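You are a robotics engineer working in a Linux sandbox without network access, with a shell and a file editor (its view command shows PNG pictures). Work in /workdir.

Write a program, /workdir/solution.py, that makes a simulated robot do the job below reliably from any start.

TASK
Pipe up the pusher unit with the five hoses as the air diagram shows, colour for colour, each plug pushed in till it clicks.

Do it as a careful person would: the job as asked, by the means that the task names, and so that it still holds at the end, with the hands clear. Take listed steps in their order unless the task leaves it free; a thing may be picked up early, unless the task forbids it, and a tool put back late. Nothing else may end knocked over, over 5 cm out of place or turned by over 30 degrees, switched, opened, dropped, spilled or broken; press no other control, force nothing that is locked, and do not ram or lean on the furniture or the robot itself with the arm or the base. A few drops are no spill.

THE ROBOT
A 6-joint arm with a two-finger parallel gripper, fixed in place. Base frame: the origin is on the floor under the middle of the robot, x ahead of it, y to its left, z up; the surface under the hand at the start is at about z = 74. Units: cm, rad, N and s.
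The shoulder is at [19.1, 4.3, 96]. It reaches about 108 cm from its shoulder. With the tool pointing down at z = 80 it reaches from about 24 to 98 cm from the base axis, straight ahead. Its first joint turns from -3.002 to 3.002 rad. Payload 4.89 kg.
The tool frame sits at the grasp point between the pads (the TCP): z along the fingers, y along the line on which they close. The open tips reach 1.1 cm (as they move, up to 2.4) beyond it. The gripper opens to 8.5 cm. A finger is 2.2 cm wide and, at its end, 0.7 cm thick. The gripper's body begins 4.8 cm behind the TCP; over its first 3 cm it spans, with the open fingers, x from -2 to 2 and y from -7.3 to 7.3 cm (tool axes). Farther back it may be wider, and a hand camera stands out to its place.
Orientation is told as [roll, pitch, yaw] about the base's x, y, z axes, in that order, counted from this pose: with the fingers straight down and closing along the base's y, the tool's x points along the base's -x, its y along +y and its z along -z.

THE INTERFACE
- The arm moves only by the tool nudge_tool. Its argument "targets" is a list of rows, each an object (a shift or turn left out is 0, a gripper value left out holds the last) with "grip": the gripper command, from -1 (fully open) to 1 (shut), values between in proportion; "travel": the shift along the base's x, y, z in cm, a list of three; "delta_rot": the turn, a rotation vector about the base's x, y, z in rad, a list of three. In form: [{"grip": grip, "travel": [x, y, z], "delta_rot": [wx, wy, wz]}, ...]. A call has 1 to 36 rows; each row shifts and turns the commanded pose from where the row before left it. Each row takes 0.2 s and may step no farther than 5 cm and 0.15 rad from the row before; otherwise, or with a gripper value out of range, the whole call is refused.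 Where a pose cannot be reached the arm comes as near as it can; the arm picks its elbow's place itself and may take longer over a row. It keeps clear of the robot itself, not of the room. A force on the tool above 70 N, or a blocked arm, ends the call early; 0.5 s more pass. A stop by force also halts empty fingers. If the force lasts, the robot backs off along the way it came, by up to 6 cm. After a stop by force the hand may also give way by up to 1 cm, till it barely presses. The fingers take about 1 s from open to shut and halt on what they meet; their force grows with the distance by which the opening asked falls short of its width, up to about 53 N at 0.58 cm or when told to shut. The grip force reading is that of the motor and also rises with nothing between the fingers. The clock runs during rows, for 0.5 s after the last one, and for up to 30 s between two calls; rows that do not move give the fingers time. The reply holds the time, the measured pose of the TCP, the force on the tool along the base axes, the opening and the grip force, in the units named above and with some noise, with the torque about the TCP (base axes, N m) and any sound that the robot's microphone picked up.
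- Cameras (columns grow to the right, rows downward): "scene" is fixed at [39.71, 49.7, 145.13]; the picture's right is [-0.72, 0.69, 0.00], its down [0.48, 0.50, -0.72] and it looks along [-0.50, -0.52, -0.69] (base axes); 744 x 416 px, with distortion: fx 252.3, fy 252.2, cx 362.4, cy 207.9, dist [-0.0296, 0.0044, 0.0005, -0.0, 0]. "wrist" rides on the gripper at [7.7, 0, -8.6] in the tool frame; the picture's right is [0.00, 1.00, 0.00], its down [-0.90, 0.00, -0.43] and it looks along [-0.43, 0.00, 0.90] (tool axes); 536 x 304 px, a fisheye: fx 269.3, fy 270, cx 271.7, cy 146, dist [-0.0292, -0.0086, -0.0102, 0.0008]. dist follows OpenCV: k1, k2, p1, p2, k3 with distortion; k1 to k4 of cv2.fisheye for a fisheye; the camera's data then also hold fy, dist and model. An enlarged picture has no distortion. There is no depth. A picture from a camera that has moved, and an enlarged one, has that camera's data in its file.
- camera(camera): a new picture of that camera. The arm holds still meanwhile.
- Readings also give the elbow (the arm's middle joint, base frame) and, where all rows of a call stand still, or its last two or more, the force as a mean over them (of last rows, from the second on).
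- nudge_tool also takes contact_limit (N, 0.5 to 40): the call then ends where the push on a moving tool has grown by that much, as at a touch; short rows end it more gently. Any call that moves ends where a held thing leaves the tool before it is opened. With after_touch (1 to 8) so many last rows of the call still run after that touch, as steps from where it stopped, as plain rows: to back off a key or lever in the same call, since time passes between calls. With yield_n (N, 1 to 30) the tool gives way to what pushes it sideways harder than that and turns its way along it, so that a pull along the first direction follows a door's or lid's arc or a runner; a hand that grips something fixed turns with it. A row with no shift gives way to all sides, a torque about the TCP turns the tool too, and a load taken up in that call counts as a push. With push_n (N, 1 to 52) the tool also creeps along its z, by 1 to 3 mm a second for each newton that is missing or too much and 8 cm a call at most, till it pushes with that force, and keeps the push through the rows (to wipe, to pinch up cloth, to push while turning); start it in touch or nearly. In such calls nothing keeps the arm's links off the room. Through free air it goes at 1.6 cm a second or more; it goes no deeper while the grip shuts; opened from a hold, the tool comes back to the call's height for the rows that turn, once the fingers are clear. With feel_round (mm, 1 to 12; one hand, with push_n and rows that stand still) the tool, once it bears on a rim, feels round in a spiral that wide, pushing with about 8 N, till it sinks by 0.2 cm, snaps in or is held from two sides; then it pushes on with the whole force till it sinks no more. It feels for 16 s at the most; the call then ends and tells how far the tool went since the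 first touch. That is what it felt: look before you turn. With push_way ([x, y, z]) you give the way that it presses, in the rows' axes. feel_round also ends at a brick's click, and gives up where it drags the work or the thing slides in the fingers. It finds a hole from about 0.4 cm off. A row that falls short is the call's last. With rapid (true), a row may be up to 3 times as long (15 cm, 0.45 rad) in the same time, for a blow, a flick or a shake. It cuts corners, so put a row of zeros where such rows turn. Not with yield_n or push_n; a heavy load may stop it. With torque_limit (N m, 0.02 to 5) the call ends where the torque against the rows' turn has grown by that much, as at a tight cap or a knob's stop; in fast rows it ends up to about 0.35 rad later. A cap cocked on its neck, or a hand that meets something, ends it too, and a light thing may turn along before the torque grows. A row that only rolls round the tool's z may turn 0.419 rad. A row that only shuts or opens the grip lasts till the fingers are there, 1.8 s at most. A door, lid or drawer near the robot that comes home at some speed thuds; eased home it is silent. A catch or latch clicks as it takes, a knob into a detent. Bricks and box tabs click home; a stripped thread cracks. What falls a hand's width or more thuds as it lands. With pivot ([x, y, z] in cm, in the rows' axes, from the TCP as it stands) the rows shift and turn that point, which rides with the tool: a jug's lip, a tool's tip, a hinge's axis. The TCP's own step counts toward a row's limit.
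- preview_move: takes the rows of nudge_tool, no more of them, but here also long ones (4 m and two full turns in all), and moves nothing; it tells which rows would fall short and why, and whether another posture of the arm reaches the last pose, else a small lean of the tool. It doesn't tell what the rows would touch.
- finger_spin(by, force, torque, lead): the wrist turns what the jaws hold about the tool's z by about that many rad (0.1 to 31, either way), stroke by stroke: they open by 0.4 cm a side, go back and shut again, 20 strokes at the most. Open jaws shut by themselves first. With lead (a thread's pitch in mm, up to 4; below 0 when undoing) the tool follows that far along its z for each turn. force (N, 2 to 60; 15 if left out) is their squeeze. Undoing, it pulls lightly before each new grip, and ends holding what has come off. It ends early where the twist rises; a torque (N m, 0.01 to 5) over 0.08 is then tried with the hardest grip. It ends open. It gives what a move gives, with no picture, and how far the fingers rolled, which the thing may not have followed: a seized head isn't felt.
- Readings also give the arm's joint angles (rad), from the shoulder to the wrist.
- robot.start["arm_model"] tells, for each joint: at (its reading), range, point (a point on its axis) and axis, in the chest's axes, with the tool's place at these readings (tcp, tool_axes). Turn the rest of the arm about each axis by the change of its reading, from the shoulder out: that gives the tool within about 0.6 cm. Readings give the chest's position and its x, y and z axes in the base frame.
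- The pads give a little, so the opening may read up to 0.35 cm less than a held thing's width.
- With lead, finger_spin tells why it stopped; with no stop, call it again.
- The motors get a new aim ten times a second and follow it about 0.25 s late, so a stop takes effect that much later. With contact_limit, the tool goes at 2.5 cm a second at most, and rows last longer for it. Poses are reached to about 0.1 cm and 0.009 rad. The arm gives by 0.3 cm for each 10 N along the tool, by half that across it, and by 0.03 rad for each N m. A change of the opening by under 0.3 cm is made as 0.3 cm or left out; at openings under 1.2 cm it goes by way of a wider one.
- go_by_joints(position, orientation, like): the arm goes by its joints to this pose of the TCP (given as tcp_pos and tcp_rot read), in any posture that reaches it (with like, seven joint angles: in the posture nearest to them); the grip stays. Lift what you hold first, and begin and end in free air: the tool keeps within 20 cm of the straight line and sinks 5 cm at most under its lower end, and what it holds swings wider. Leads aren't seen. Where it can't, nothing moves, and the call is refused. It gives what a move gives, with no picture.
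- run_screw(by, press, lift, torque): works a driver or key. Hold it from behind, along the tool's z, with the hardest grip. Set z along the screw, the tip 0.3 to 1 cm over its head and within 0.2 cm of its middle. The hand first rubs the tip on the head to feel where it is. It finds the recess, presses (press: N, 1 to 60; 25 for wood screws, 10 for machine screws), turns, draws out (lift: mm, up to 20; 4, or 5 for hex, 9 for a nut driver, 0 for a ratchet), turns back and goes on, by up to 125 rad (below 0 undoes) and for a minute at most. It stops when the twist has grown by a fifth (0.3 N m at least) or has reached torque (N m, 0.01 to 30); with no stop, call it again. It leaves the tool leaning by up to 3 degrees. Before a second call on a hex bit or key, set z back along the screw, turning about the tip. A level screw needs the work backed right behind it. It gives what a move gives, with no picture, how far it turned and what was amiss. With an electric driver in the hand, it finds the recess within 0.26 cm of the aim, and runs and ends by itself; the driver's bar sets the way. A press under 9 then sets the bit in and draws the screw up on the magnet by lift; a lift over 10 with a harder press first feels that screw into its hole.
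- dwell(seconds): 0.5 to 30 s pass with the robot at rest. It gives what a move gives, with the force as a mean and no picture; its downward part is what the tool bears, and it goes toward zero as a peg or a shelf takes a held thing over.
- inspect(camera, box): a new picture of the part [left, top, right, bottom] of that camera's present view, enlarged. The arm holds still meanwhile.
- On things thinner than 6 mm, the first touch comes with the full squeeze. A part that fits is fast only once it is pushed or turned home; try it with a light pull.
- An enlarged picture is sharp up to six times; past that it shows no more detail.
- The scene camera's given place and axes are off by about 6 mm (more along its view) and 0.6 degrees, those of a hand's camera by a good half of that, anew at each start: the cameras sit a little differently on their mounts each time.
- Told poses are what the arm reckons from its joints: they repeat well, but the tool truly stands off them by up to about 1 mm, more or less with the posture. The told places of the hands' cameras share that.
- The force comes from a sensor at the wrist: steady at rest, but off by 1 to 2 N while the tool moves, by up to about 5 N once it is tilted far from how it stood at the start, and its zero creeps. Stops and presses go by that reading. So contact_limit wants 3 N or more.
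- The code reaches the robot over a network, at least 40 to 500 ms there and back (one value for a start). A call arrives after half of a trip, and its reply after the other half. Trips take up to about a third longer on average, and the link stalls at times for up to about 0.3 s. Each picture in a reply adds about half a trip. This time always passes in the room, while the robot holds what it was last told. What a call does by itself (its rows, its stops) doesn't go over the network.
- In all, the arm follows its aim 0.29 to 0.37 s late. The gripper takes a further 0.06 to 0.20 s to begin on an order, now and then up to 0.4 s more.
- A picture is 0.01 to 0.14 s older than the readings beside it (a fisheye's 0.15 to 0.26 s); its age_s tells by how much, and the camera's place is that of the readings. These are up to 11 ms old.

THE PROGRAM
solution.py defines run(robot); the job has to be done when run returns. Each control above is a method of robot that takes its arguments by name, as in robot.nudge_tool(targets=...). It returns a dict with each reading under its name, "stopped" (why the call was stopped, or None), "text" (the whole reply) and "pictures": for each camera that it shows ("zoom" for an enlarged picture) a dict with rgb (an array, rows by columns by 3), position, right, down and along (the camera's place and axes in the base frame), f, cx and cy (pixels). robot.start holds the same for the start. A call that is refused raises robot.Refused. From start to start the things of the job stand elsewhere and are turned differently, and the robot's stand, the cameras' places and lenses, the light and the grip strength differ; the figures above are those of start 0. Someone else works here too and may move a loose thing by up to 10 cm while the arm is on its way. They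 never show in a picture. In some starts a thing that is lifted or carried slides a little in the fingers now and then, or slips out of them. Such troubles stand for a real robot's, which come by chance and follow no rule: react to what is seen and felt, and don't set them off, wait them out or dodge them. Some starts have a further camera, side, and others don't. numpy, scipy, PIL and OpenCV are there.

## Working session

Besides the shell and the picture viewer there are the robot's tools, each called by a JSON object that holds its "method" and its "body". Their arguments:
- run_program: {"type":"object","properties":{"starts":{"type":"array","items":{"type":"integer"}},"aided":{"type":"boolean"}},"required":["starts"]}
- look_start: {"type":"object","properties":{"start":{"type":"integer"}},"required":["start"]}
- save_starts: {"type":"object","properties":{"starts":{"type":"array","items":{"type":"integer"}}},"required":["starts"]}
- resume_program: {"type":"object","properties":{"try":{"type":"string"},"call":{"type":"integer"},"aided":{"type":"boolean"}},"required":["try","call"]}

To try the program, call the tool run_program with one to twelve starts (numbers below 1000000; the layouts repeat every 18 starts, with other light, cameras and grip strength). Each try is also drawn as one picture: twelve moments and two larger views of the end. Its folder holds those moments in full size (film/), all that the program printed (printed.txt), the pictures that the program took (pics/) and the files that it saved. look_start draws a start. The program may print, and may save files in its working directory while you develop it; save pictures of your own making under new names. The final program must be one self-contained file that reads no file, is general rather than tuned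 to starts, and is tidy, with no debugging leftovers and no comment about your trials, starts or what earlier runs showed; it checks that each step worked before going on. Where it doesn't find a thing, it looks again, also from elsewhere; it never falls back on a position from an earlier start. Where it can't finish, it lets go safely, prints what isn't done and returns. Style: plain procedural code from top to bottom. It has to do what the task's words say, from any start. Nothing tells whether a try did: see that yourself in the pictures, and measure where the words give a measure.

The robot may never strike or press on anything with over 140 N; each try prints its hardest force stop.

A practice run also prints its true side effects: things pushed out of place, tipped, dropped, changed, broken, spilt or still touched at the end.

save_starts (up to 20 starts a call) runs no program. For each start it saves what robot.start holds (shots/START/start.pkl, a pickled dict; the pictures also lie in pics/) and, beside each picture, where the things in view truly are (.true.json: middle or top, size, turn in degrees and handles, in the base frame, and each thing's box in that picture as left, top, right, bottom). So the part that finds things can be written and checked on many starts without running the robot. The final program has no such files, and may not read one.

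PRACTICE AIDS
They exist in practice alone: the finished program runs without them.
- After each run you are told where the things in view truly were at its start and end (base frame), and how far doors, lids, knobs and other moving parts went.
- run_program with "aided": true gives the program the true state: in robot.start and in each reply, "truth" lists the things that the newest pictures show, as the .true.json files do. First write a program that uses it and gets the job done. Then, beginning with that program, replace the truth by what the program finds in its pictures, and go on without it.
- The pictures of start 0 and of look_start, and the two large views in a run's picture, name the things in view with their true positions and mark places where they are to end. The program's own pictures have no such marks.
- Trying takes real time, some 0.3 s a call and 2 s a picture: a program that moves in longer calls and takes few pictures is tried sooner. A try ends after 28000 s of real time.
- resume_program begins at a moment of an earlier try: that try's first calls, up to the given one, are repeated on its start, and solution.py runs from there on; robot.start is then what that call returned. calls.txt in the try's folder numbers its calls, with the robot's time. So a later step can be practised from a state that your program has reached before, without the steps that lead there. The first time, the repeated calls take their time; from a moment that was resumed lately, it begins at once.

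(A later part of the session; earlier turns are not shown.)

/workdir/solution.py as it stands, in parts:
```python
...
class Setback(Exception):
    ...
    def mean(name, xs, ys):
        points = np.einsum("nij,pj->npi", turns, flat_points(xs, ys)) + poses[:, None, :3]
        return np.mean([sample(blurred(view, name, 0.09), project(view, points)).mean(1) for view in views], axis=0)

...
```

View /workdir/runs/027_start2024/film.png

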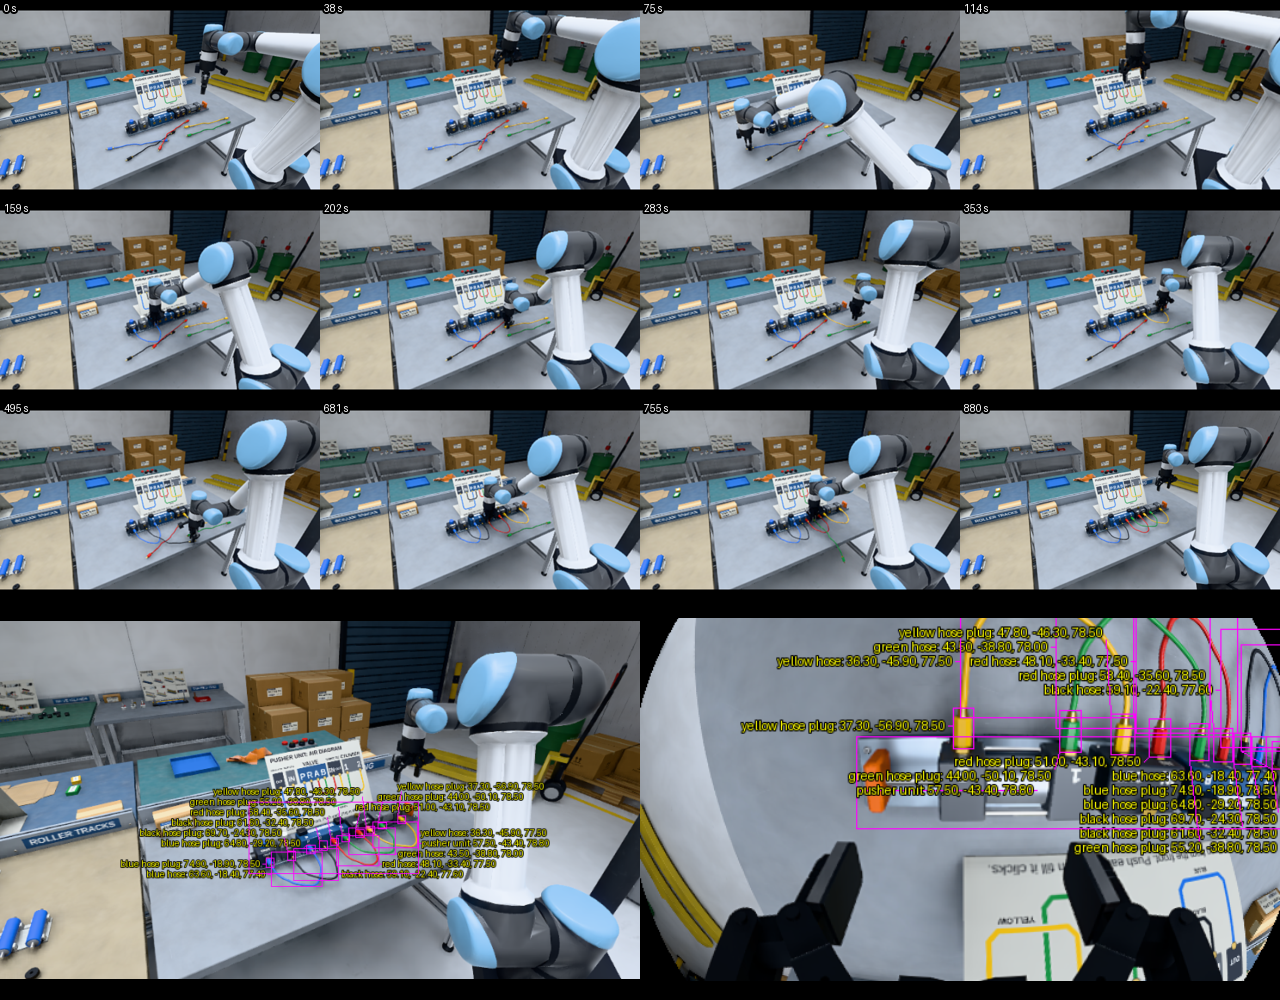

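{"method": "run_program", "body": {"starts": [2017,2019,2021,2022,2023,2026,3006,3010,3014,3017,3020,3023]}}

```text
start 2017: the program ran to its end; ended at 748 s after 541 calls; force stops 0; side effects: none; picture: runs/028_start2017/film.png
truly, at the start (base frame, cm): blue hose middle [67.7, -13.1, 74.4]; blue hose plug middle [78.6, -0.4, 74.7], turned -40.0 degrees; blue hose plug middle [56.8, -25.9, 74.7], turned -40.0 degrees; black hose middle [50.1, -19.2, 74.4]; black hose plug middle [63.3, -8.8, 74.7], turned -52.0 degrees; black hose plug middle [37.0, -29.6, 74.7], turned -52.0 degrees; red hose middle [54.0, -31.4, 74.4]; red hose plug middle [65.0, -18.7, 74.7], turned -41.0 degrees; red hose plug middle [43.1, -44.1, 74.7], turned -41.0 degrees; green hose middle [38.7, -41.8, 74.4]; green hose plug middle [47.4, -27.5, 74.7], turned -33.0 degrees; green hose plug middle [30.1, -56.2, 74.7], turned -32.0 degrees; yellow hose middle [32.5, -54.8, 74.8]; yellow hose plug middle [48.6, -50.5, 74.7], turned 100.0 degrees; yellow hose plug middle [17.9, -62.5, 74.7], turned -56.0 degrees
truly, at the end (base frame, cm): blue hose middle [60.8, -22.7, 77.4]; blue hose plug middle [72.2, -21.9, 78.5], turned -126.0 degrees; blue hose plug middle [63.3, -33.3, 78.5], turned 55.0 degrees; black hose middle [57.0, -27.4, 77.7]; black hose plug middle [67.7, -27.9, 78.5], turned -127.0 degrees; black hose plug middle [60.6, -37.0, 78.5], turned 55.0 degrees; red hose middle [47.4, -39.6, 77.4]; red hose plug middle [57.9, -40.5, 78.5], turned -127.0 degrees; red hose plug middle [51.4, -48.8, 78.5], turned 55.0 degrees; green hose middle [43.4, -45.5, 77.9]; green hose plug middle [55.1, -44.0, 78.5], turned -126.0 degrees; green hose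 plug middle [45.3, -56.7, 78.5], turned 51.0 degrees; yellow hose middle [37.2, -53.3, 77.7]; yellow hose plug middle [48.6, -52.3, 78.5], turned 48.0 degrees; yellow hose plug middle [39.4, -64.1, 78.5], turned 52.0 degrees; pusher unit middle [57.9, -48.4, 78.8], turned -128.0 degrees
Looking again: the fingers do not get down beside the red plug
All five hoses are plugged in.

start 2019: the program ran to its end; ended at 985 s after 618 calls; force stops 0; side effects: none; picture: runs/028_start2019/film.png
truly, at the start (base frame, cm): blue hose middle [62.9, -32.4, 74.4]; blue hose plug middle [70.8, -17.6, 74.7], turned -26.0 degrees; blue hose plug middle [53.7, -46.4, 74.8], turned -36.0 degrees; black hose middle [55.2, -18.5, 74.4]; black hose plug middle [66.3, -6.0, 74.7], turned -41.0 degrees; black hose plug middle [44.1, -31.1, 74.7], turned -41.0 degrees; red hose middle [48.8, -47.3, 74.5]; red hose plug middle [61.9, -36.9, 74.8], turned -60.0 degrees; red hose plug middle [36.7, -58.8, 74.7], turned -43.0 degrees; green hose middle [20.0, -53.7, 74.4]; green hose plug middle [31.9, -42.0, 74.7], turned -45.0 degrees; green hose plug middle [8.1, -65.5, 74.7], turned -45.0 degrees; yellow hose middle [29.0, -49.5, 74.4]; yellow hose plug middle [37.4, -35.0, 74.7], turned -30.0 degrees; yellow hose plug middle [20.7, -64.0, 74.7], turned -30.0 degrees; pusher unit middle [50.8, -56.3, 78.8], turned -134.0 degrees
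truly, at the end (base frame, cm): blue hose middle [56.3, -31.1, 77.4]; blue hose plug middle [67.8, -31.4, 78.5], turned -131.0 degrees; blue hose plug middle [57.8, -41.9, 78.5], turned 49.0 degrees; black hose middle [51.9, -35.3, 77.7]; black hose plug middle [62.6, -36.8, 78.5], turned -132.0 degrees; black hose plug middle [54.7, -45.2, 78.5], turned 49.0 degrees; red hose middle [41.3, -46.4, 77.4]; red hose plug middle [51.6, -48.4, 78.5], turned -132.0 degrees; red hose plug middle [44.3, -56.0, 78.5], turned 49.0 degrees; green hose middle [36.7, -52.0, 77.9]; green hose plug middle [48.5, -51.7, 78.5], turned -134.0 degrees; green hose plug middle [37.5, -63.3, 78.5], turned 47.0 degrees; yellow hose middle [29.7, -59.2, 77.4]; yellow hose plug middle [41.2, -59.3, 78.5], turned -131.0 degrees; yellow hose plug middle [30.9, -70.2, 78.5], turned 49.0 degrees; air diagram middle [60.8, -69.0, 87.3], turned -135.0 degrees
Looking again: the red plug has slid too far in the fingers
Looking again: the fingers do not get down beside the blue plug
Looking again: the fingers do not get down beside the yellow plug
All five hoses are plugged in.

start 2021: the program ran to its end; ended at 912 s after 534 calls; force stops 0; side effects: none; picture: runs/028_start2021/film.png
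truly, at the start (base frame, cm): blue hose middle [66.6, -16.8, 74.4]; blue hose plug middle [78.1, -4.6, 74.7], turned -43.0 degrees; blue hose plug middle [55.2, -29.1, 74.7], turned -43.0 degrees; black hose middle [61.8, -9.1, 74.4]; black hose plug middle [74.9, 1.3, 74.7], turned -51.0 degrees; black hose plug middle [48.8, -19.6, 74.7], turned -51.0 degrees; red hose middle [50.8, -36.0, 74.4]; red hose plug middle [61.8, -23.3, 74.7], turned -41.0 degrees; red hose plug middle [39.9, -48.7, 74.7], turned -41.0 degrees; green hose middle [32.0, -39.0, 74.4]; green hose plug middle [43.9, -27.1, 74.7], turned -45.0 degrees; green hose plug middle [20.2, -50.8, 74.7], turned -45.0 degrees; yellow hose middle [34.1, -49.5, 74.4]; yellow hose plug middle [46.4, -38.1, 74.7], turned -47.0 degrees; yellow hose plug middle [21.9, -61.0, 74.7], turned -47.0 degrees
truly, at the end (base frame, cm): blue hose middle [60.9, -20.4, 77.4]; blue hose plug middle [72.3, -19.6, 78.5], turned -126.0 degrees; blue hose plug middle [63.4, -31.0, 78.5], turned 55.0 degrees; black hose middle [57.0, -25.0, 77.7]; black hose plug middle [67.8, -25.5, 78.5], turned -127.0 degrees; black hose plug middle [60.6, -34.6, 78.5], turned 55.0 degrees; red hose middle [47.4, -37.1, 77.4]; red hose plug middle [57.9, -38.1, 78.5], turned -126.0 degrees; red hose plug middle [51.4, -46.4, 78.5], turned 56.0 degrees; green hose middle [43.4, -43.1, 77.9]; green hose plug middle [55.1, -41.7, 78.5], turned -126.0 degrees; green hose plug middle [45.3, -54.3, 78.5], turned 51.0 degrees; yellow hose middle [37.1, -51.0, 77.5]; yellow hose plug middle [48.6, -50.0, 78.5], turned -125.0 degrees; yellow hose plug middle [39.4, -61.8, 78.5], turned 54.0 degrees; pusher unit middle [57.9, -46.0, 78.8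], turned -128.0 degrees
Looking again: the yellow plug does not lie properly in the fingers
All five hoses are plugged in.

start 2022: the program ran to its end; ended at 785 s after 570 calls; force stops 0; side effects: none; picture: runs/028_start2022/film.png
truly, at the start (base frame, cm): blue hose middle [70.8, -28.2, 74.4]; blue hose plug middle [83.4, -17.3, 74.7], turned -49.0 degrees; blue hose plug middle [58.2, -39.3, 74.7], turned -49.0 degrees; black hose middle [74.7, -19.1, 74.4]; black hose plug middle [88.2, -9.2, 74.7], turned -54.0 degrees; black hose plug middle [61.2, -29.0, 74.7], turned -54.0 degrees; red hose middle [51.8, -54.7, 74.4]; red hose plug middle [63.8, -43.0, 74.7], turned -46.0 degrees; red hose plug middle [39.8, -66.4, 74.7], turned -46.0 degrees; green hose middle [29.8, -52.0, 74.4]; green hose plug middle [40.5, -39.1, 74.7], turned -40.0 degrees; green hose plug middle [19.1, -64.9, 74.7], turned -40.0 degrees; yellow hose middle [36.4, -64.1, 74.4]; yellow hose plug middle [45.6, -50.1, 74.7], turned -33.0 degrees; yellow hose plug middle [27.3, -78.1, 74.7], turned -33.0 degrees
truly, at the end (base frame, cm): blue hose middle [77.7, -32.0, 77.4]; blue hose plug middle [89.0, -33.5, 78.5], turned -137.0 degrees; blue hose plug middle [78.0, -43.0, 78.5], turned 43.0 degrees; black hose middle [72.9, -35.7, 77.7]; black hose plug middle [83.4, -38.4, 78.5], turned -139.0 degrees; black hose plug middle [74.6, -45.9, 78.5], turned 43.0 degrees; red hose middle [61.0, -45.6, 77.4]; red hose plug middle [71.1, -48.7, 78.5], turned -138.0 degrees; red hose plug middle [63.1, -55.5, 78.5], turned 45.0 degrees; green hose middle [55.9, -50.6, 77.9]; green hose plug middle [67.6, -51.6, 78.5], turned -138.0 degrees; green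 hose plug middle [55.5, -62.0, 78.5], turned 41.0 degrees; yellow hose middle [48.2, -57.1, 77.5]; yellow hose plug middle [59.7, -58.5, 78.5], turned -137.0 degrees; yellow hose plug middle [48.2, -68.1, 78.5], turned 45.0 degrees; pusher unit middle [69.5, -56.5, 78.8], turned -140.0 degrees
Looking again: the fingers do not hold the blue plug
Looking again: the fingers do not hold the red plug
All five hoses are plugged in.

start 2023: the program ran to its end; ended at 781 s after 494 calls; force stops 0; side effects: none; picture: runs/028_start2023/film.png
truly, at the start (base frame, cm): blue hose middle [74.6, -16.3, 74.4]; blue hose plug middle [88.5, -7.1, 74.7], turned -56.0 degrees; blue hose plug middle [60.7, -25.7, 74.7], turned -56.0 degrees; black hose middle [66.6, -10.5, 74.4]; black hose plug middle [78.7, 1.1, 74.7], turned -46.0 degrees; black hose plug middle [54.6, -22.1, 74.7], turned -46.0 degrees; red hose middle [59.7, -34.7, 74.4]; red hose plug middle [70.8, -22.3, 74.7], turned -37.0 degrees; red hose plug middle [47.0, -45.6, 74.7], turned -53.0 degrees; green hose middle [33.1, -42.0, 74.4]; green hose plug middle [43.4, -28.8, 74.7], turned -38.0 degrees; green hose plug middle [22.8, -55.2, 74.7], turned -38.0 degrees; yellow hose middle [45.7, -52.5, 74.4]; yellow hose plug middle [59.1, -42.5, 74.7], turned -51.0 degrees; yellow hose plug middle [32.2, -62.3, 74.7], turned -54.0 degrees
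truly, at the end (base frame, cm): blue hose middle [78.6, -22.3, 77.5]; blue hose plug middle [90.1, -22.8, 78.5], turned -132.0 degrees; blue hose plug middle [79.9, -33.2, 78.5], turned 48.0 degrees; black hose middle [74.2, -26.4, 77.7]; black hose plug middle [84.9, -28.2, 78.5], turned -134.0 degrees; black hose plug middle [76.8, -36.4, 78.5], turned 47.0 degrees; red hose middle [63.3, -37.4, 77.5]; red hose plug middle [73.6, -39.6, 78.5], turned -133.0 degrees; red hose plug middle [66.2, -47.1, 78.5], turned 50.0 degrees; green hose middle [58.7, -42.9, 78.0]; green hose plug middle [70.5, -42.8, 78.5], turned -133.0 degrees; green hose plug middle [59.3, -54.2, 78.5], turned 42.0 degrees; yellow hose middle [51.6, -50.0, 77.5]; yellow hose plug middle [63.1, -50.3, 78.5], turned -132.0 degrees; yellow hose plug middle [52.6, -61.0, 78.5], turned 49.0 degrees; air diagram middle [82.6, -63.8, 87.3], turned -135.0 degrees
All five hoses are plugged in.

start 2026: the program ran to its end; ended at 770 s after 549 calls; force stops 0; side effects: none; picture: runs/028_start2026/film.png
truly, at the start (base frame, cm): blue hose middle [79.3, -25.0, 74.4]; blue hose plug middle [91.0, -13.1, 74.7], turned -43.0 degrees; blue hose plug middle [67.1, -36.6, 74.7], turned -48.0 degrees; black hose middle [77.3, -6.9, 74.4]; black hose plug middle [89.1, 4.6, 74.7], turned -37.0 degrees; black hose plug middle [63.1, -15.6, 74.7], turned -65.0 degrees; red hose middle [72.8, -33.8, 74.5]; red hose plug middle [83.1, -20.5, 74.8], turned -43.0 degrees; red hose plug middle [61.7, -46.4, 74.7], turned -44.0 degrees; green hose middle [50.2, -44.6, 74.4]; green hose plug middle [59.9, -31.0, 74.7], turned -35.0 degrees; green hose plug middle [40.5, -58.3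, 74.7], turned -35.0 degrees; yellow hose middle [39.8, -49.6, 74.4]; yellow hose plug middle [48.9, -35.5, 74.7], turned -33.0 degrees; yellow hose plug middle [30.8, -63.7, 74.7], turned -33.0 degrees
truly, at the end (base frame, cm): blue hose middle [78.7, -21.2, 77.5]; blue hose plug middle [90.2, -21.1, 78.5], turned -129.0 degrees; blue hose plug middle [80.6, -32.0, 78.5], turned 53.0 degrees; black hose middle [74.5, -25.6, 77.7]; black hose plug middle [85.2, -26.7, 78.5], turned -131.0 degrees; black hose plug middle [77.6, -35.4, 78.5], turned 52.0 degrees; red hose middle [64.2, -37.1, 77.3]; red hose plug middle [74.6, -38.7, 78.5], turned -130.0 degrees; red hose plug middle [67.6, -46.6, 78.5], turned 53.0 degrees; green hose middle [59.9, -42.8, 77.7]; green hose plug middle [71.6, -42.1, 78.5], turned -129.0 degrees; green hose plug middle [61.1, -54.1, 78.5], turned 51.0 degrees; yellow hose middle [53.1, -50.2, 77.9]; yellow hose plug middle [64.6, -49.9, 78.5], turned -130.0 degrees; yellow hose plug middle [54.8, -61.2, 78.5], turned 51.0 degrees; pusher unit middle [74.2, -46.6, 78.8], turned -131.0 degrees
Looking again: the fingers do not get down beside the red plug
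All five hoses are plugged in.

start 3006: the program ran to its end; ended at 805 s after 555 calls; force stops 0; side effects: none; picture: runs/028_start3006/film.png
truly, at the start (base frame, cm): blue hose middle [71.0, -16.7, 74.4]; blue hose plug middle [83.7, -5.7, 74.7], turned -49.0 degrees; blue hose plug middle [58.4, -27.7, 74.7], turned -49.0 degrees; black hose middle [64.4, -12.1, 74.4]; black hose plug middle [75.1, 0.8, 74.7], turned -39.0 degrees; black hose plug middle [53.8, -25.1, 74.7], turned -39.0 degrees; red hose middle [61.7, -37.1, 74.5]; red hose plug middle [73.5, -25.2, 74.7], turned -49.0 degrees; red hose plug middle [51.5, -50.3, 74.8], turned -41.0 degrees; green hose middle [36.0, -42.7, 74.4]; green hose plug middle [46.7, -29.8, 74.7], turned -39.0 degrees; green hose plug middle [25.4, -55.7, 74.7], turned -39.0 degrees; yellow hose middle [50.4, -48.5, 74.4]; yellow hose plug middle [64.0, -38.8, 74.7], turned -52.0 degrees; yellow hose plug middle [36.1, -57.3, 74.7], turned -61.0 degrees; pusher unit middle [65.1, -45.2, 78.8], turned -135.0 degrees
truly, at the end (base frame, cm): blue hose middle [71.1, -20.1, 77.4]; blue hose plug middle [82.5, -20.7, 78.5], turned -132.0 degrees; blue hose plug middle [72.3, -30.9, 78.5], turned 48.0 degrees; black hose middle [66.7, -24.2, 77.7]; black hose plug middle [77.3, -26.0, 78.5], turned -134.0 degrees; black hose plug middle [69.2, -34.2, 78.5], turned 48.0 degrees; red hose middle [55.7, -35.1, 77.5]; red hose plug middle [66.0, -37.3, 78.5], turned -132.0 degrees; red hose plug middle [58.6, -44.8, 78.5], turned 49.0 degrees; green hose middle [51.1, -40.5, 77.9]; green hose plug middle [62.8, -40.6, 78.5], turned -133.0 degrees; green hose plug middle [51.6, -51.9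, 78.5], turned 46.0 degrees; yellow hose middle [43.9, -47.7, 77.4]; yellow hose plug middle [55.4, -48.0, 78.5], turned -133.0 degrees; yellow hose plug middle [44.9, -58.6, 78.5], turned 47.0 degrees; pusher unit middle [65.1, -45.2, 78.8], turned -135.0 degrees
Looking again: the fingers do not hold the red plug
Looking again: the fingers do not get down beside the blue plug
All five hoses are plugged in.

start 3010: the program ran to its end; ended at 881 s after 568 calls; force stops 0; side effects: none; picture: runs/028_start3010/film.png
truly, at the start (base frame, cm): blue hose middle [67.0, -25.5, 74.9]; blue hose plug middle [80.2, -15.2, 74.7], turned -51.0 degrees; blue hose plug middle [52.8, -34.5, 75.7], turned 113.0 degrees; black hose middle [56.2, -10.0, 74.4]; black hose plug middle [68.6, 1.3, 74.7], turned -47.0 degrees; black hose plug middle [43.9, -21.3, 74.7], turned -47.0 degrees; red hose middle [54.2, -36.0, 74.4]; red hose plug middle [65.0, -23.2, 74.7], turned -40.0 degrees; red hose plug middle [43.5, -48.9, 74.7], turned -40.0 degrees; green hose middle [32.1, -43.1, 74.4]; green hose plug middle [44.0, -31.3, 74.7], turned -45.0 degrees; green hose plug middle [20.3, -54.9, 74.7], turned -45.0 degrees; yellow hose middle [49.2, -41.8, 74.8]; yellow hose plug middle [55.4, -26.3, 74.7], turned -18.0 degrees; yellow hose plug middle [40.7, -56.2, 74.7], turned -37.0 degrees; pusher unit middle [65.7, -42.7, 78.8], turned -136.0 degrees
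truly, at the end (base frame, cm): blue hose middle [72.1, -17.6, 77.6]; blue hose plug middle [83.5, -18.4, 78.5], turned -135.0 degrees; blue hose plug middle [73.2, -28.6, 78.5], turned -138.0 degrees; black hose middle [67.6, -21.6, 77.6]; black hose plug middle [78.2, -23.7, 78.5], turned -134.0 degrees; black hose plug middle [69.9, -31.6, 78.5], turned 47.0 degrees; red hose middle [56.5, -32.5, 77.7]; red hose plug middle [66.8, -34.9, 78.5], turned -135.0 degrees; red hose plug middle [59.2, -42.2, 78.5], turned 48.0 degrees; green hose middle [51.8, -37.9, 77.4]; green hose plug middle [63.5, -38.0, 78.5], turned -133.0 degrees; green hose plug middle [52.1, -49.2, 78.5], turned 49.0 degrees; yellow hose middle [44.5, -44.8, 77.7]; yellow hose plug middle [56.0, -45.4, 78.5], turned -135.0 degrees; yellow hose plug middle [45.3, -55.9, 78.5], turned -137.0 degrees; pusher unit middle [65.7, -42.7, 78.8], turned -136.0 degrees
Looking again: the red plug has slid too far in the fingers
Looking again: the black plug has slid too far in the fingers
All five hoses are plugged in.

start 3014: the program ran to its end; ended at 1262 s after 661 calls; force stops 0; side effects: none; picture: runs/028_start3014/film.png
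truly, at the start (base frame, cm): blue hose middle [70.1, -12.9, 74.5]; blue hose plug middle [84.3, -4.2, 74.7], turned -57.0 degrees; blue hose plug middle [55.2, -20.6, 74.8], turned -72.0 degrees; black hose middle [61.4, -15.2, 74.4]; black hose plug middle [70.6, -1.2, 74.7], turned -33.0 degrees; black hose plug middle [52.3, -29.2, 74.7], turned -33.0 degrees; red hose middle [52.6, -29.3, 75.3]; red hose plug middle [56.7, -13.4, 74.9], turned -33.0 degrees; red hose plug middle [45.1, -44.2, 74.7], turned -35.0 degrees; green hose middle [29.4, -40.6, 74.4]; green hose plug middle [42.1, -29.6, 74.7], turned -49.0 degrees; green hose plug middle [16.7, -51.6, 74.7], turned -49.0 degrees; yellow hose middle [31.3, -46.9, 74.4]; yellow hose plug middle [45.1, -37.3, 74.7], turned -55.0 degrees; yellow hose plug middle [17.7, -56.6, 74.7], turned -55.0 degrees; pusher unit middle [57.5, -43.4, 78.8], turned -135.0 degrees
truly, at the end (base frame, cm): blue hose middle [63.5, -18.4, 77.4]; blue hose plug middle [74.9, -18.9, 78.5], turned -132.0 degrees; blue hose plug middle [64.8, -29.2, 78.5], turned 54.0 degrees; black hose middle [59.1, -22.4, 77.6]; black hose plug middle [69.7, -24.3, 78.5], turned -134.0 degrees; black hose plug middle [61.6, -32.4, 78.5], turned 50.0 degrees; red hose middle [48.5, -33.1, 77.9]; red hose plug middle [58.4, -35.6, 78.5], turned 44.0 degrees; red hose plug middle [51.0, -43.1, 78.5], turned 45.0 degrees; green hose middle [43.5, -38.8, 77.5]; green hose plug middle [55.2, -38.8, 78.5], turned -132.0 degrees; green hose plug middle [44.0, -50.1, 78.5], turned 47.0 degrees; yellow hose middle [36.2, -45.8, 77.9]; yellow hose plug middle [47.8, -46.2, 78.5], turned -133.0 degrees; yellow hose plug middle [37.3, -56.9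, 78.5], turned 40.0 degrees; pusher unit middle [57.5, -43.4, 78.8], turned -135.0 degrees
Looking again: the fingers do not get down beside the yellow plug
All five hoses are plugged in.

start 3017: the program ran to its end; ended at 800 s after 500 calls; force stops 0; side effects: none; picture: runs/028_start3017/film.png
truly, at the start (base frame, cm): blue hose middle [62.7, -19.5, 74.4]; blue hose plug middle [73.0, -6.2, 74.7], turned -38.0 degrees; blue hose plug middle [52.5, -32.8, 74.7], turned -38.0 degrees; black hose middle [53.8, -14.6, 74.4]; black hose plug middle [62.3, -0.2, 74.7], turned -30.0 degrees; black hose plug middle [45.4, -29.1, 74.7], turned -30.0 degrees; red hose middle [40.8, -37.4, 74.4]; red hose plug middle [54.3, -27.7, 74.7], turned -49.0 degrees; red hose plug middle [25.8, -44.8, 74.7], turned -70.0 degrees; green hose middle [27.7, -34.8, 74.4]; green hose plug middle [38.9, -22.3, 74.7], turned -42.0 degrees; green hose plug middle [16.6, -47.3, 74.7], turned -42.0 degrees; yellow hose middle [28.3, -59.4, 74.4]; yellow hose plug middle [40.3, -47.7, 74.7], turned -46.0 degrees; yellow hose plug middle [16.7, -71.5, 74.7], turned -44.0 degrees
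truly, at the end (base frame, cm): blue hose middle [61.5, -24.2, 77.4]; blue hose plug middle [72.8, -25.7, 78.5], turned -137.0 degrees; blue hose plug middle [61.7, -35.1, 78.5], turned 43.0 degrees; black hose middle [56.7, -27.8, 77.7]; black hose plug middle [67.1, -30.6, 78.5], turned -139.0 degrees; black hose plug middle [58.3, -38.0, 78.5], turned 43.0 degrees; red hose middle [44.8, -37.7, 77.9]; red hose plug middle [54.9, -40.8, 78.5], turned -139.0 degrees; red hose plug middle [46.8, -47.6, 78.5], turned 42.0 degrees; green hose middle [39.7, -42.7, 77.7]; green hose plug middle [51.4, -43.8, 78.5], turned -138.0 degrees; green hose plug middle [39.2, -54.0, 78.5], turned 41.0 degrees; yellow hose middle [31.9, -49.1, 77.3]; yellow hose plug middle [43.4, -50.5, 78.5], turned -136.0 degrees; yellow hose plug middle [31.9, -60.2, 78.5], turned 44.0 degrees; pusher unit middle [53.2, -48.6, 78.8], turned -140.0 degrees
All five hoses are plugged in.

start 3020: the program ran to its end; ended at 707 s after 514 calls; force stops 0; side effects: none; picture: runs/028_start3020/film.png
truly, at the start (base frame, cm): blue hose middle [56.3, -28.7, 74.4]; blue hose plug middle [67.4, -16.1, 74.7], turned -41.0 degrees; blue hose plug middle [45.3, -41.3, 74.7], turned -41.0 degrees; black hose middle [51.8, -11.7, 74.4]; black hose plug middle [61.7, 1.8, 74.7], turned -36.0 degrees; black hose plug middle [41.9, -25.2, 74.7], turned -36.0 degrees; red hose middle [47.1, -35.5, 74.4]; red hose plug middle [57.3, -22.3, 74.7], turned -38.0 degrees; red hose plug middle [36.9, -48.8, 74.7], turned -37.0 degrees; green hose middle [19.9, -45.3, 74.4]; green hose plug middle [31.5, -33.2, 74.7], turned -44.0 degrees; green hose plug middle [8.4, -57.5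, 74.7], turned -44.0 degrees; yellow hose middle [26.1, -54.0, 74.4]; yellow hose plug middle [34.4, -39.5, 74.7], turned -29.0 degrees; yellow hose plug middle [17.9, -68.7, 74.7], turned -30.0 degrees
truly, at the end (base frame, cm): blue hose middle [63.4, -24.0, 77.5]; blue hose plug middle [74.7, -25.7, 78.5], turned -138.0 degrees; blue hose plug middle [63.6, -35.0, 78.5], turned 50.0 degrees; black hose middle [58.6, -27.7, 77.7]; black hose plug middle [69.0, -30.6, 78.5], turned -139.0 degrees; black hose plug middle [60.1, -37.9, 78.5], turned 42.0 degrees; red hose middle [46.6, -37.5, 77.5]; red hose plug middle [56.6, -40.7, 78.5], turned -139.0 degrees; red hose plug middle [48.5, -47.4, 78.5], turned 43.0 degrees; green hose middle [41.4, -42.4, 77.9]; green hose plug middle [53.1, -43.6, 78.5], turned -138.0 degrees; green hose plug middle [40.8, -53.7, 78.5], turned 40.0 degrees; yellow hose middle [33.6, -48.7, 77.4]; yellow hose plug middle [45.0, -50.3, 78.5], turned -137.0 degrees; yellow hose plug middle [33.4, -59.8, 78.5], turned 45.0 degrees; pusher unit middle [54.9, -48.4, 78.8], turned -141.0 degrees
All five hoses are plugged in.

start 3023: the program ran to its end; ended at 798 s after 541 calls; force stops 0; side effects: none; picture: runs/028_start3023/film.png
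truly, at the start (base frame, cm): blue hose middle [58.7, -37.6, 74.4]; blue hose plug middle [72.2, -27.6, 74.7], turned -53.0 degrees; blue hose plug middle [44.8, -47.0, 74.7], turned -58.0 degrees; black hose middle [52.9, -22.5, 74.4]; black hose plug middle [62.1, -8.5, 74.7], turned -33.0 degrees; black hose plug middle [43.7, -36.5, 74.7], turned -33.0 degrees; red hose middle [45.9, -51.4, 74.4]; red hose plug middle [61.0, -44.3, 74.7], turned -70.0 degrees; red hose plug middle [32.5, -61.2, 74.7], turned -48.0 degrees; green hose middle [22.2, -47.1, 74.4]; green hose plug middle [33.9, -35.1, 74.7], turned -44.0 degrees; green hose plug middle [10.5, -59.1, 74.7], turned -44.0 degrees; yellow hose middle [26.9, -53.9, 74.4]; yellow hose plug middle [39.1, -42.4, 74.7], turned -46.0 degrees; yellow hose plug middle [14.9, -65.5, 74.7], turned -46.0 degrees
truly, at the end (base frame, cm): blue hose middle [62.5, -32.5, 77.4]; blue hose plug middle [73.9, -32.9, 78.5], turned -131.0 degrees; blue hose plug middle [63.9, -43.3, 78.5], turned 49.0 degrees; black hose middle [58.1, -36.6, 77.7]; black hose plug middle [68.7, -38.3, 78.5], turned -133.0 degrees; black hose plug middle [60.7, -46.5, 78.5], turned 54.0 degrees; red hose middle [47.3, -47.8, 77.4]; red hose plug middle [57.6, -49.8, 78.5], turned -133.0 degrees; red hose plug middle [50.3, -57.4, 78.5], turned 50.0 degrees; green hose middle [42.7, -53.2, 77.9]; green hose plug middle [54.5, -53.1, 78.5], turned -132.0 degrees; green hose plug middle [43.4, -64.5, 78.5], turned 47.0 degrees; yellow hose middle [35.6, -60.4, 77.5]; yellow hose plug middle [47.1, -60.6, 78.5], turned -131.0 degrees; yellow hose plug middle [36.8, -71.4, 78.5], turned 49.0 degrees; pusher unit middle [56.8, -57.7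, 78.8], turned -134.0 degrees
Looking again: the fingers do not get down beside the blue plug
All five hoses are plugged in.
```

```bash
cd /workdir && ls runs/028_start3014 && cat tmp/ev.sh | head -30; for d in runs/028_*; do echo "$d: $(grep -c 'Looking again' $d/printed.txt)"; done; cat runs/027_*/printed.txt runs/028_*/printed.txt | sed -E 's/(blue|black|red|green|yellow)/X/' | sort | uniq -c
```

```text
calls.txt
film
film.png
pics
printed.txt
solution.py
#!/bin/bash
# events: tmp/ev.sh RUNNO
for d in /workdir/runs/$1_start*; do echo "== $(basename $d)"; grep -aE 'SETBACK|SHIFT|AFRESH|PRESS|slid|END|left the|Traceback' $d/log.txt | cut -c1-${2:-110}; done
runs/028_start2017: 1
runs/028_start2019: 3
runs/028_start2021: 1
runs/028_start2022: 2
runs/028_start2023: 0
runs/028_start2026: 1
runs/028_start3006: 2
runs/028_start3010: 2
runs/028_start3014: 1
runs/028_start3017: 0
runs/028_start3020: 0
runs/028_start3023: 1
     24 All five hoses are plugged in.
      1 Looking again: the X plug does not lie properly in the fingers
      6 Looking again: the X plug has slid too far in the fingers
     11 Looking again: the fingers do not get down beside the X plug
      6 Looking again: the fingers do not hold the X plug
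```

View /workdir/runs/028_start3014/film.png

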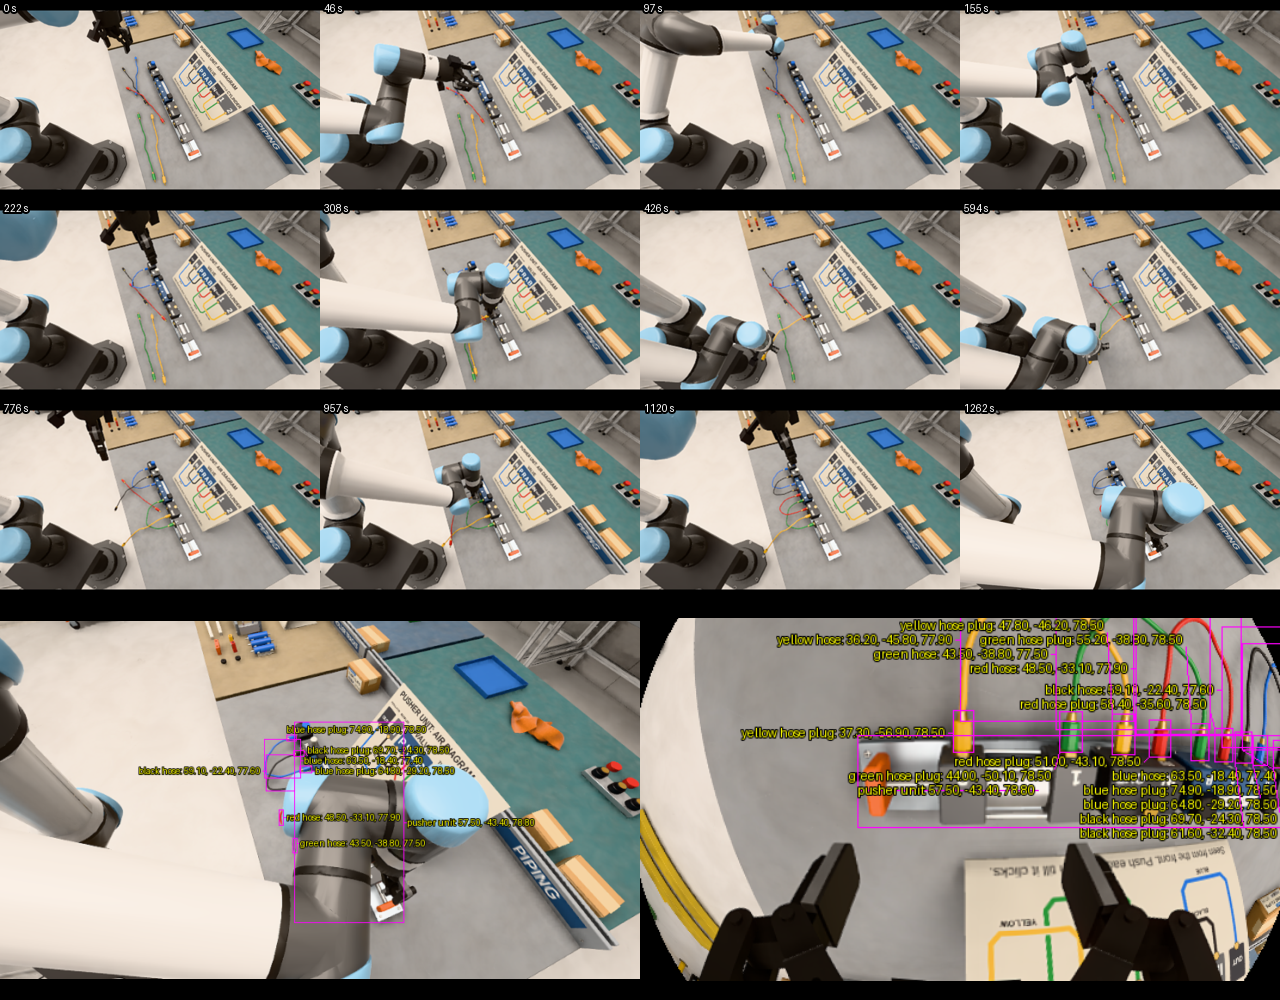

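```bash
cd /workdir && cat > tmp/chk028.py <<'E'
import numpy as np
# true end places, order: blue x2, black x2, red x2, green x2, yellow x2
D={
2017:[72.2,-21.9,63.3,-33.3,67.7,-27.9,60.6,-37.0,57.9,-40.5,51.4,-48.8,55.1,-44.0,45.3,-56.7,48.6,-52.3,39.4,-64.1],
2019:[67.8,-31.4,57.8,-41.9,62.6,-36.8,54.7,-45.2,51.6,-48.4,44.3,-56.0,48.5,-51.7,37.5,-63.3,41.2,-59.3,30.9,-70.2],
2021:[72.3,-19.6,63.4,-31.0,67.8,-25.5,60.6,-34.6,57.9,-38.1,51.4,-46.4,55.1,-41.7,45.3,-54.3,48.6,-50.0,39.4,-61.8],
2022:[89.0,-33.5,78.0,-43.0,83.4,-38.4,74.6,-45.9,71.1,-48.7,63.1,-55.5,67.6,-51.6,55.5,-62.0,59.7,-58.5,48.2,-68.1],
2023:[90.1,-22.8,79.9,-33.2,84.9,-28.2,76.8,-36.4,73.6,-39.6,66.2,-47.1,70.5,-42.8,59.3,-54.2,63.1,-50.3,52.6,-61.0],
2026:[90.2,-21.1,80.6,-32.0,85.2,-26.7,77.6,-35.4,74.6,-38.7,67.6,-46.6,71.6,-42.1,61.1,-54.1,64.6,-49.9,54.8,-61.2],
3006:[82.5,-20.7,72.3,-30.9,77.3,-26.0,69.2,-34.2,66.0,-37.3,58.6,-44.8,62.8,-40.6,51.6,-51.9,55.4,-48.0,44.9,-58.6],
3010:[83.5,-18.4,73.2,-28.6,78.2,-23.7,69.9,-31.6,66.8,-34.9,59.2,-42.2,63.5,-38.0,52.1,-49.2,56.0,-45.4,45.3,-55.9],
3014:[74.9,-18.9,64.8,-29.2,69.7,-24.3,61.6,-32.4,58.4,-35.6,51.0,-43.1,55.2,-38.8,44.0,-50.1,47.8,-46.2,37.3,-56.9],
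3017:[72.8,-25.7,61.7,-35.1,67.1,-30.6,58.3,-38.0,54.9,-40.8,46.8,-47.6,51.4,-43.8,39.2,-54.0,43.4,-50.5,31.9,-60.2],
3020:[74.7,-25.7,63.6,-35.0,69.0,-30.6,60.1,-37.9,56.6,-40.7,48.5,-47.4,53.1,-43.6,40.8,-53.7,45.0,-50.3,33.4,-59.8],
3023:[73.9,-32.9,63.9,-43.3,68.7,-38.3,60.7,-46.5,57.6,-49.8,50.3,-57.4,54.5,-53.1,43.4,-64.5,47.1,-60.6,36.8,-71.4]}
U={2017:(57.9,-48.4),2019:(50.8,-56.3),2021:(57.9,-46.0),2022:(69.5,-56.5),2026:(74.2,-46.6),3006:(65.1,-45.2),3010:(65.7,-42.7),3014:(57.5,-43.4),3017:(53.2,-48.6),3020:(54.9,-48.4),3023:(56.8,-57.7)}
for s,v in D.items():
    p=np.array(v).reshape(-1,2); c=p.mean(0); d=np.linalg.svd(p-c)[2][0]
    if d@(p[-1]-p[0])<0: d=-d
    n=np.array([-d[1],d[0]]); u=(p-c)@d; f=(p-c)@n
    print(s,'ports',np.argsort(np.argsort(u)),'off line %.2f'%abs(f).max(), 'from unit middle %.2f'%abs((c-U[s])@n) if s in U else '')
E
python3 tmp/chk028.py; md5sum solution.py runs/028_start3014/solution.py; grep -nEi 'open\(|pickle|truth|imread|imwrite|DEV|start [0-9]|trial|debug' solution.py | head; sed -n 1,30p solution.py
```

```text
2017 ports [0 2 1 3 4 6 5 8 7 9] off line 0.09 from unit middle 4.91
2019 ports [0 2 1 3 4 6 5 8 7 9] off line 0.06 from unit middle 4.86
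2021 ports [0 2 1 3 4 6 5 8 7 9] off line 0.06 from unit middle 4.86
2022 ports [0 2 1 3 4 6 5 8 7 9] off line 0.09 from unit middle 4.87
2023 ports [0 2 1 3 4 6 5 8 7 9] off line 0.05 
2026 ports [0 2 1 3 4 6 5 8 7 9] off line 0.10 from unit middle 4.91
3006 ports [0 2 1 3 4 6 5 8 7 9] off line 0.07 from unit middle 4.89
3010 ports [0 2 1 3 4 6 5 8 7 9] off line 0.12 from unit middle 4.87
3014 ports [0 2 1 3 4 6 5 8 7 9] off line 0.06 from unit middle 4.85
3017 ports [0 2 1 3 4 6 5 8 7 9] off line 0.04 from unit middle 4.86
3020 ports [0 2 1 3 4 6 5 8 7 9] off line 0.10 from unit middle 4.85
3023 ports [0 2 1 3 4 6 5 8 7 9] off line 0.06 from unit middle 4.91
b7a393d1493b76b257cc27bbc75d67fa  solution.py
b7a393d1493b76b257cc27bbc75d67fa  runs/028_start3014/solution.py
"""Pipe up the pusher unit: read the air diagram and click each hose's plugs into their ports.

Lengths are in cm, angles in rad. A pose is [x, y, z, roll, pitch, yaw]. Once the unit is found,
poses are in its frame: x into the ports (their faces are at x = 0), y to the left along the unit,
z up from the bench. A plug's x runs toward its stem; the hand's x runs away from its camera.
"""
from collections import Counter
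from itertools import islice, product

import cv2
import numpy as np
from scipy.optimize import least_squares
from scipy.spatial.transform import Rotation

COLOURS = ("blue", "black", "red", "green", "yellow")
BENCH_Z, BENCH_Y = 74.0, 56.0  # the bench's height, and how far it reaches to either side of the unit

# The unit: its ports from left to right, as in the diagram.
PORT_NAMES = ("regulator OUT", "muffler IN", "valve P", "valve R", "valve A", "valve B",
              "throttle IN", "throttle OUT", "cylinder 1", "cylinder 2")
PORT_Y = np.array([29.7, 22.2, 15.2, 10.7, 6.2, 1.7, -4.3, -8.8, -14.3, -23.8])
PORT_Z, TOP_Z = 4.5, 7.5
PORTS = np.column_stack([np.zeros(10), PORT_Y, np.full(10, PORT_Z)])
HEX_RADIUS, RING_RADIUS = 0.95, 0.42

# A plug: (x, radius) outlines of its brass stem, octagonal body and brass ferrule.
STEM = ((1.05, 0.3), (1.6, 0.285), (2.05, 0.22), (2.35, 0.09))
BODY = ((-1.55, 0.7), (-1.43, 0.8), (0.93, 0.8), (1.05, 0.7))
FERRULE = ((-2.35, 0.4), (-1.55, 0.5))
TIP_X, SEATED_X, PLUG_WIDTH = 2.35, -1.08, 1.48
```

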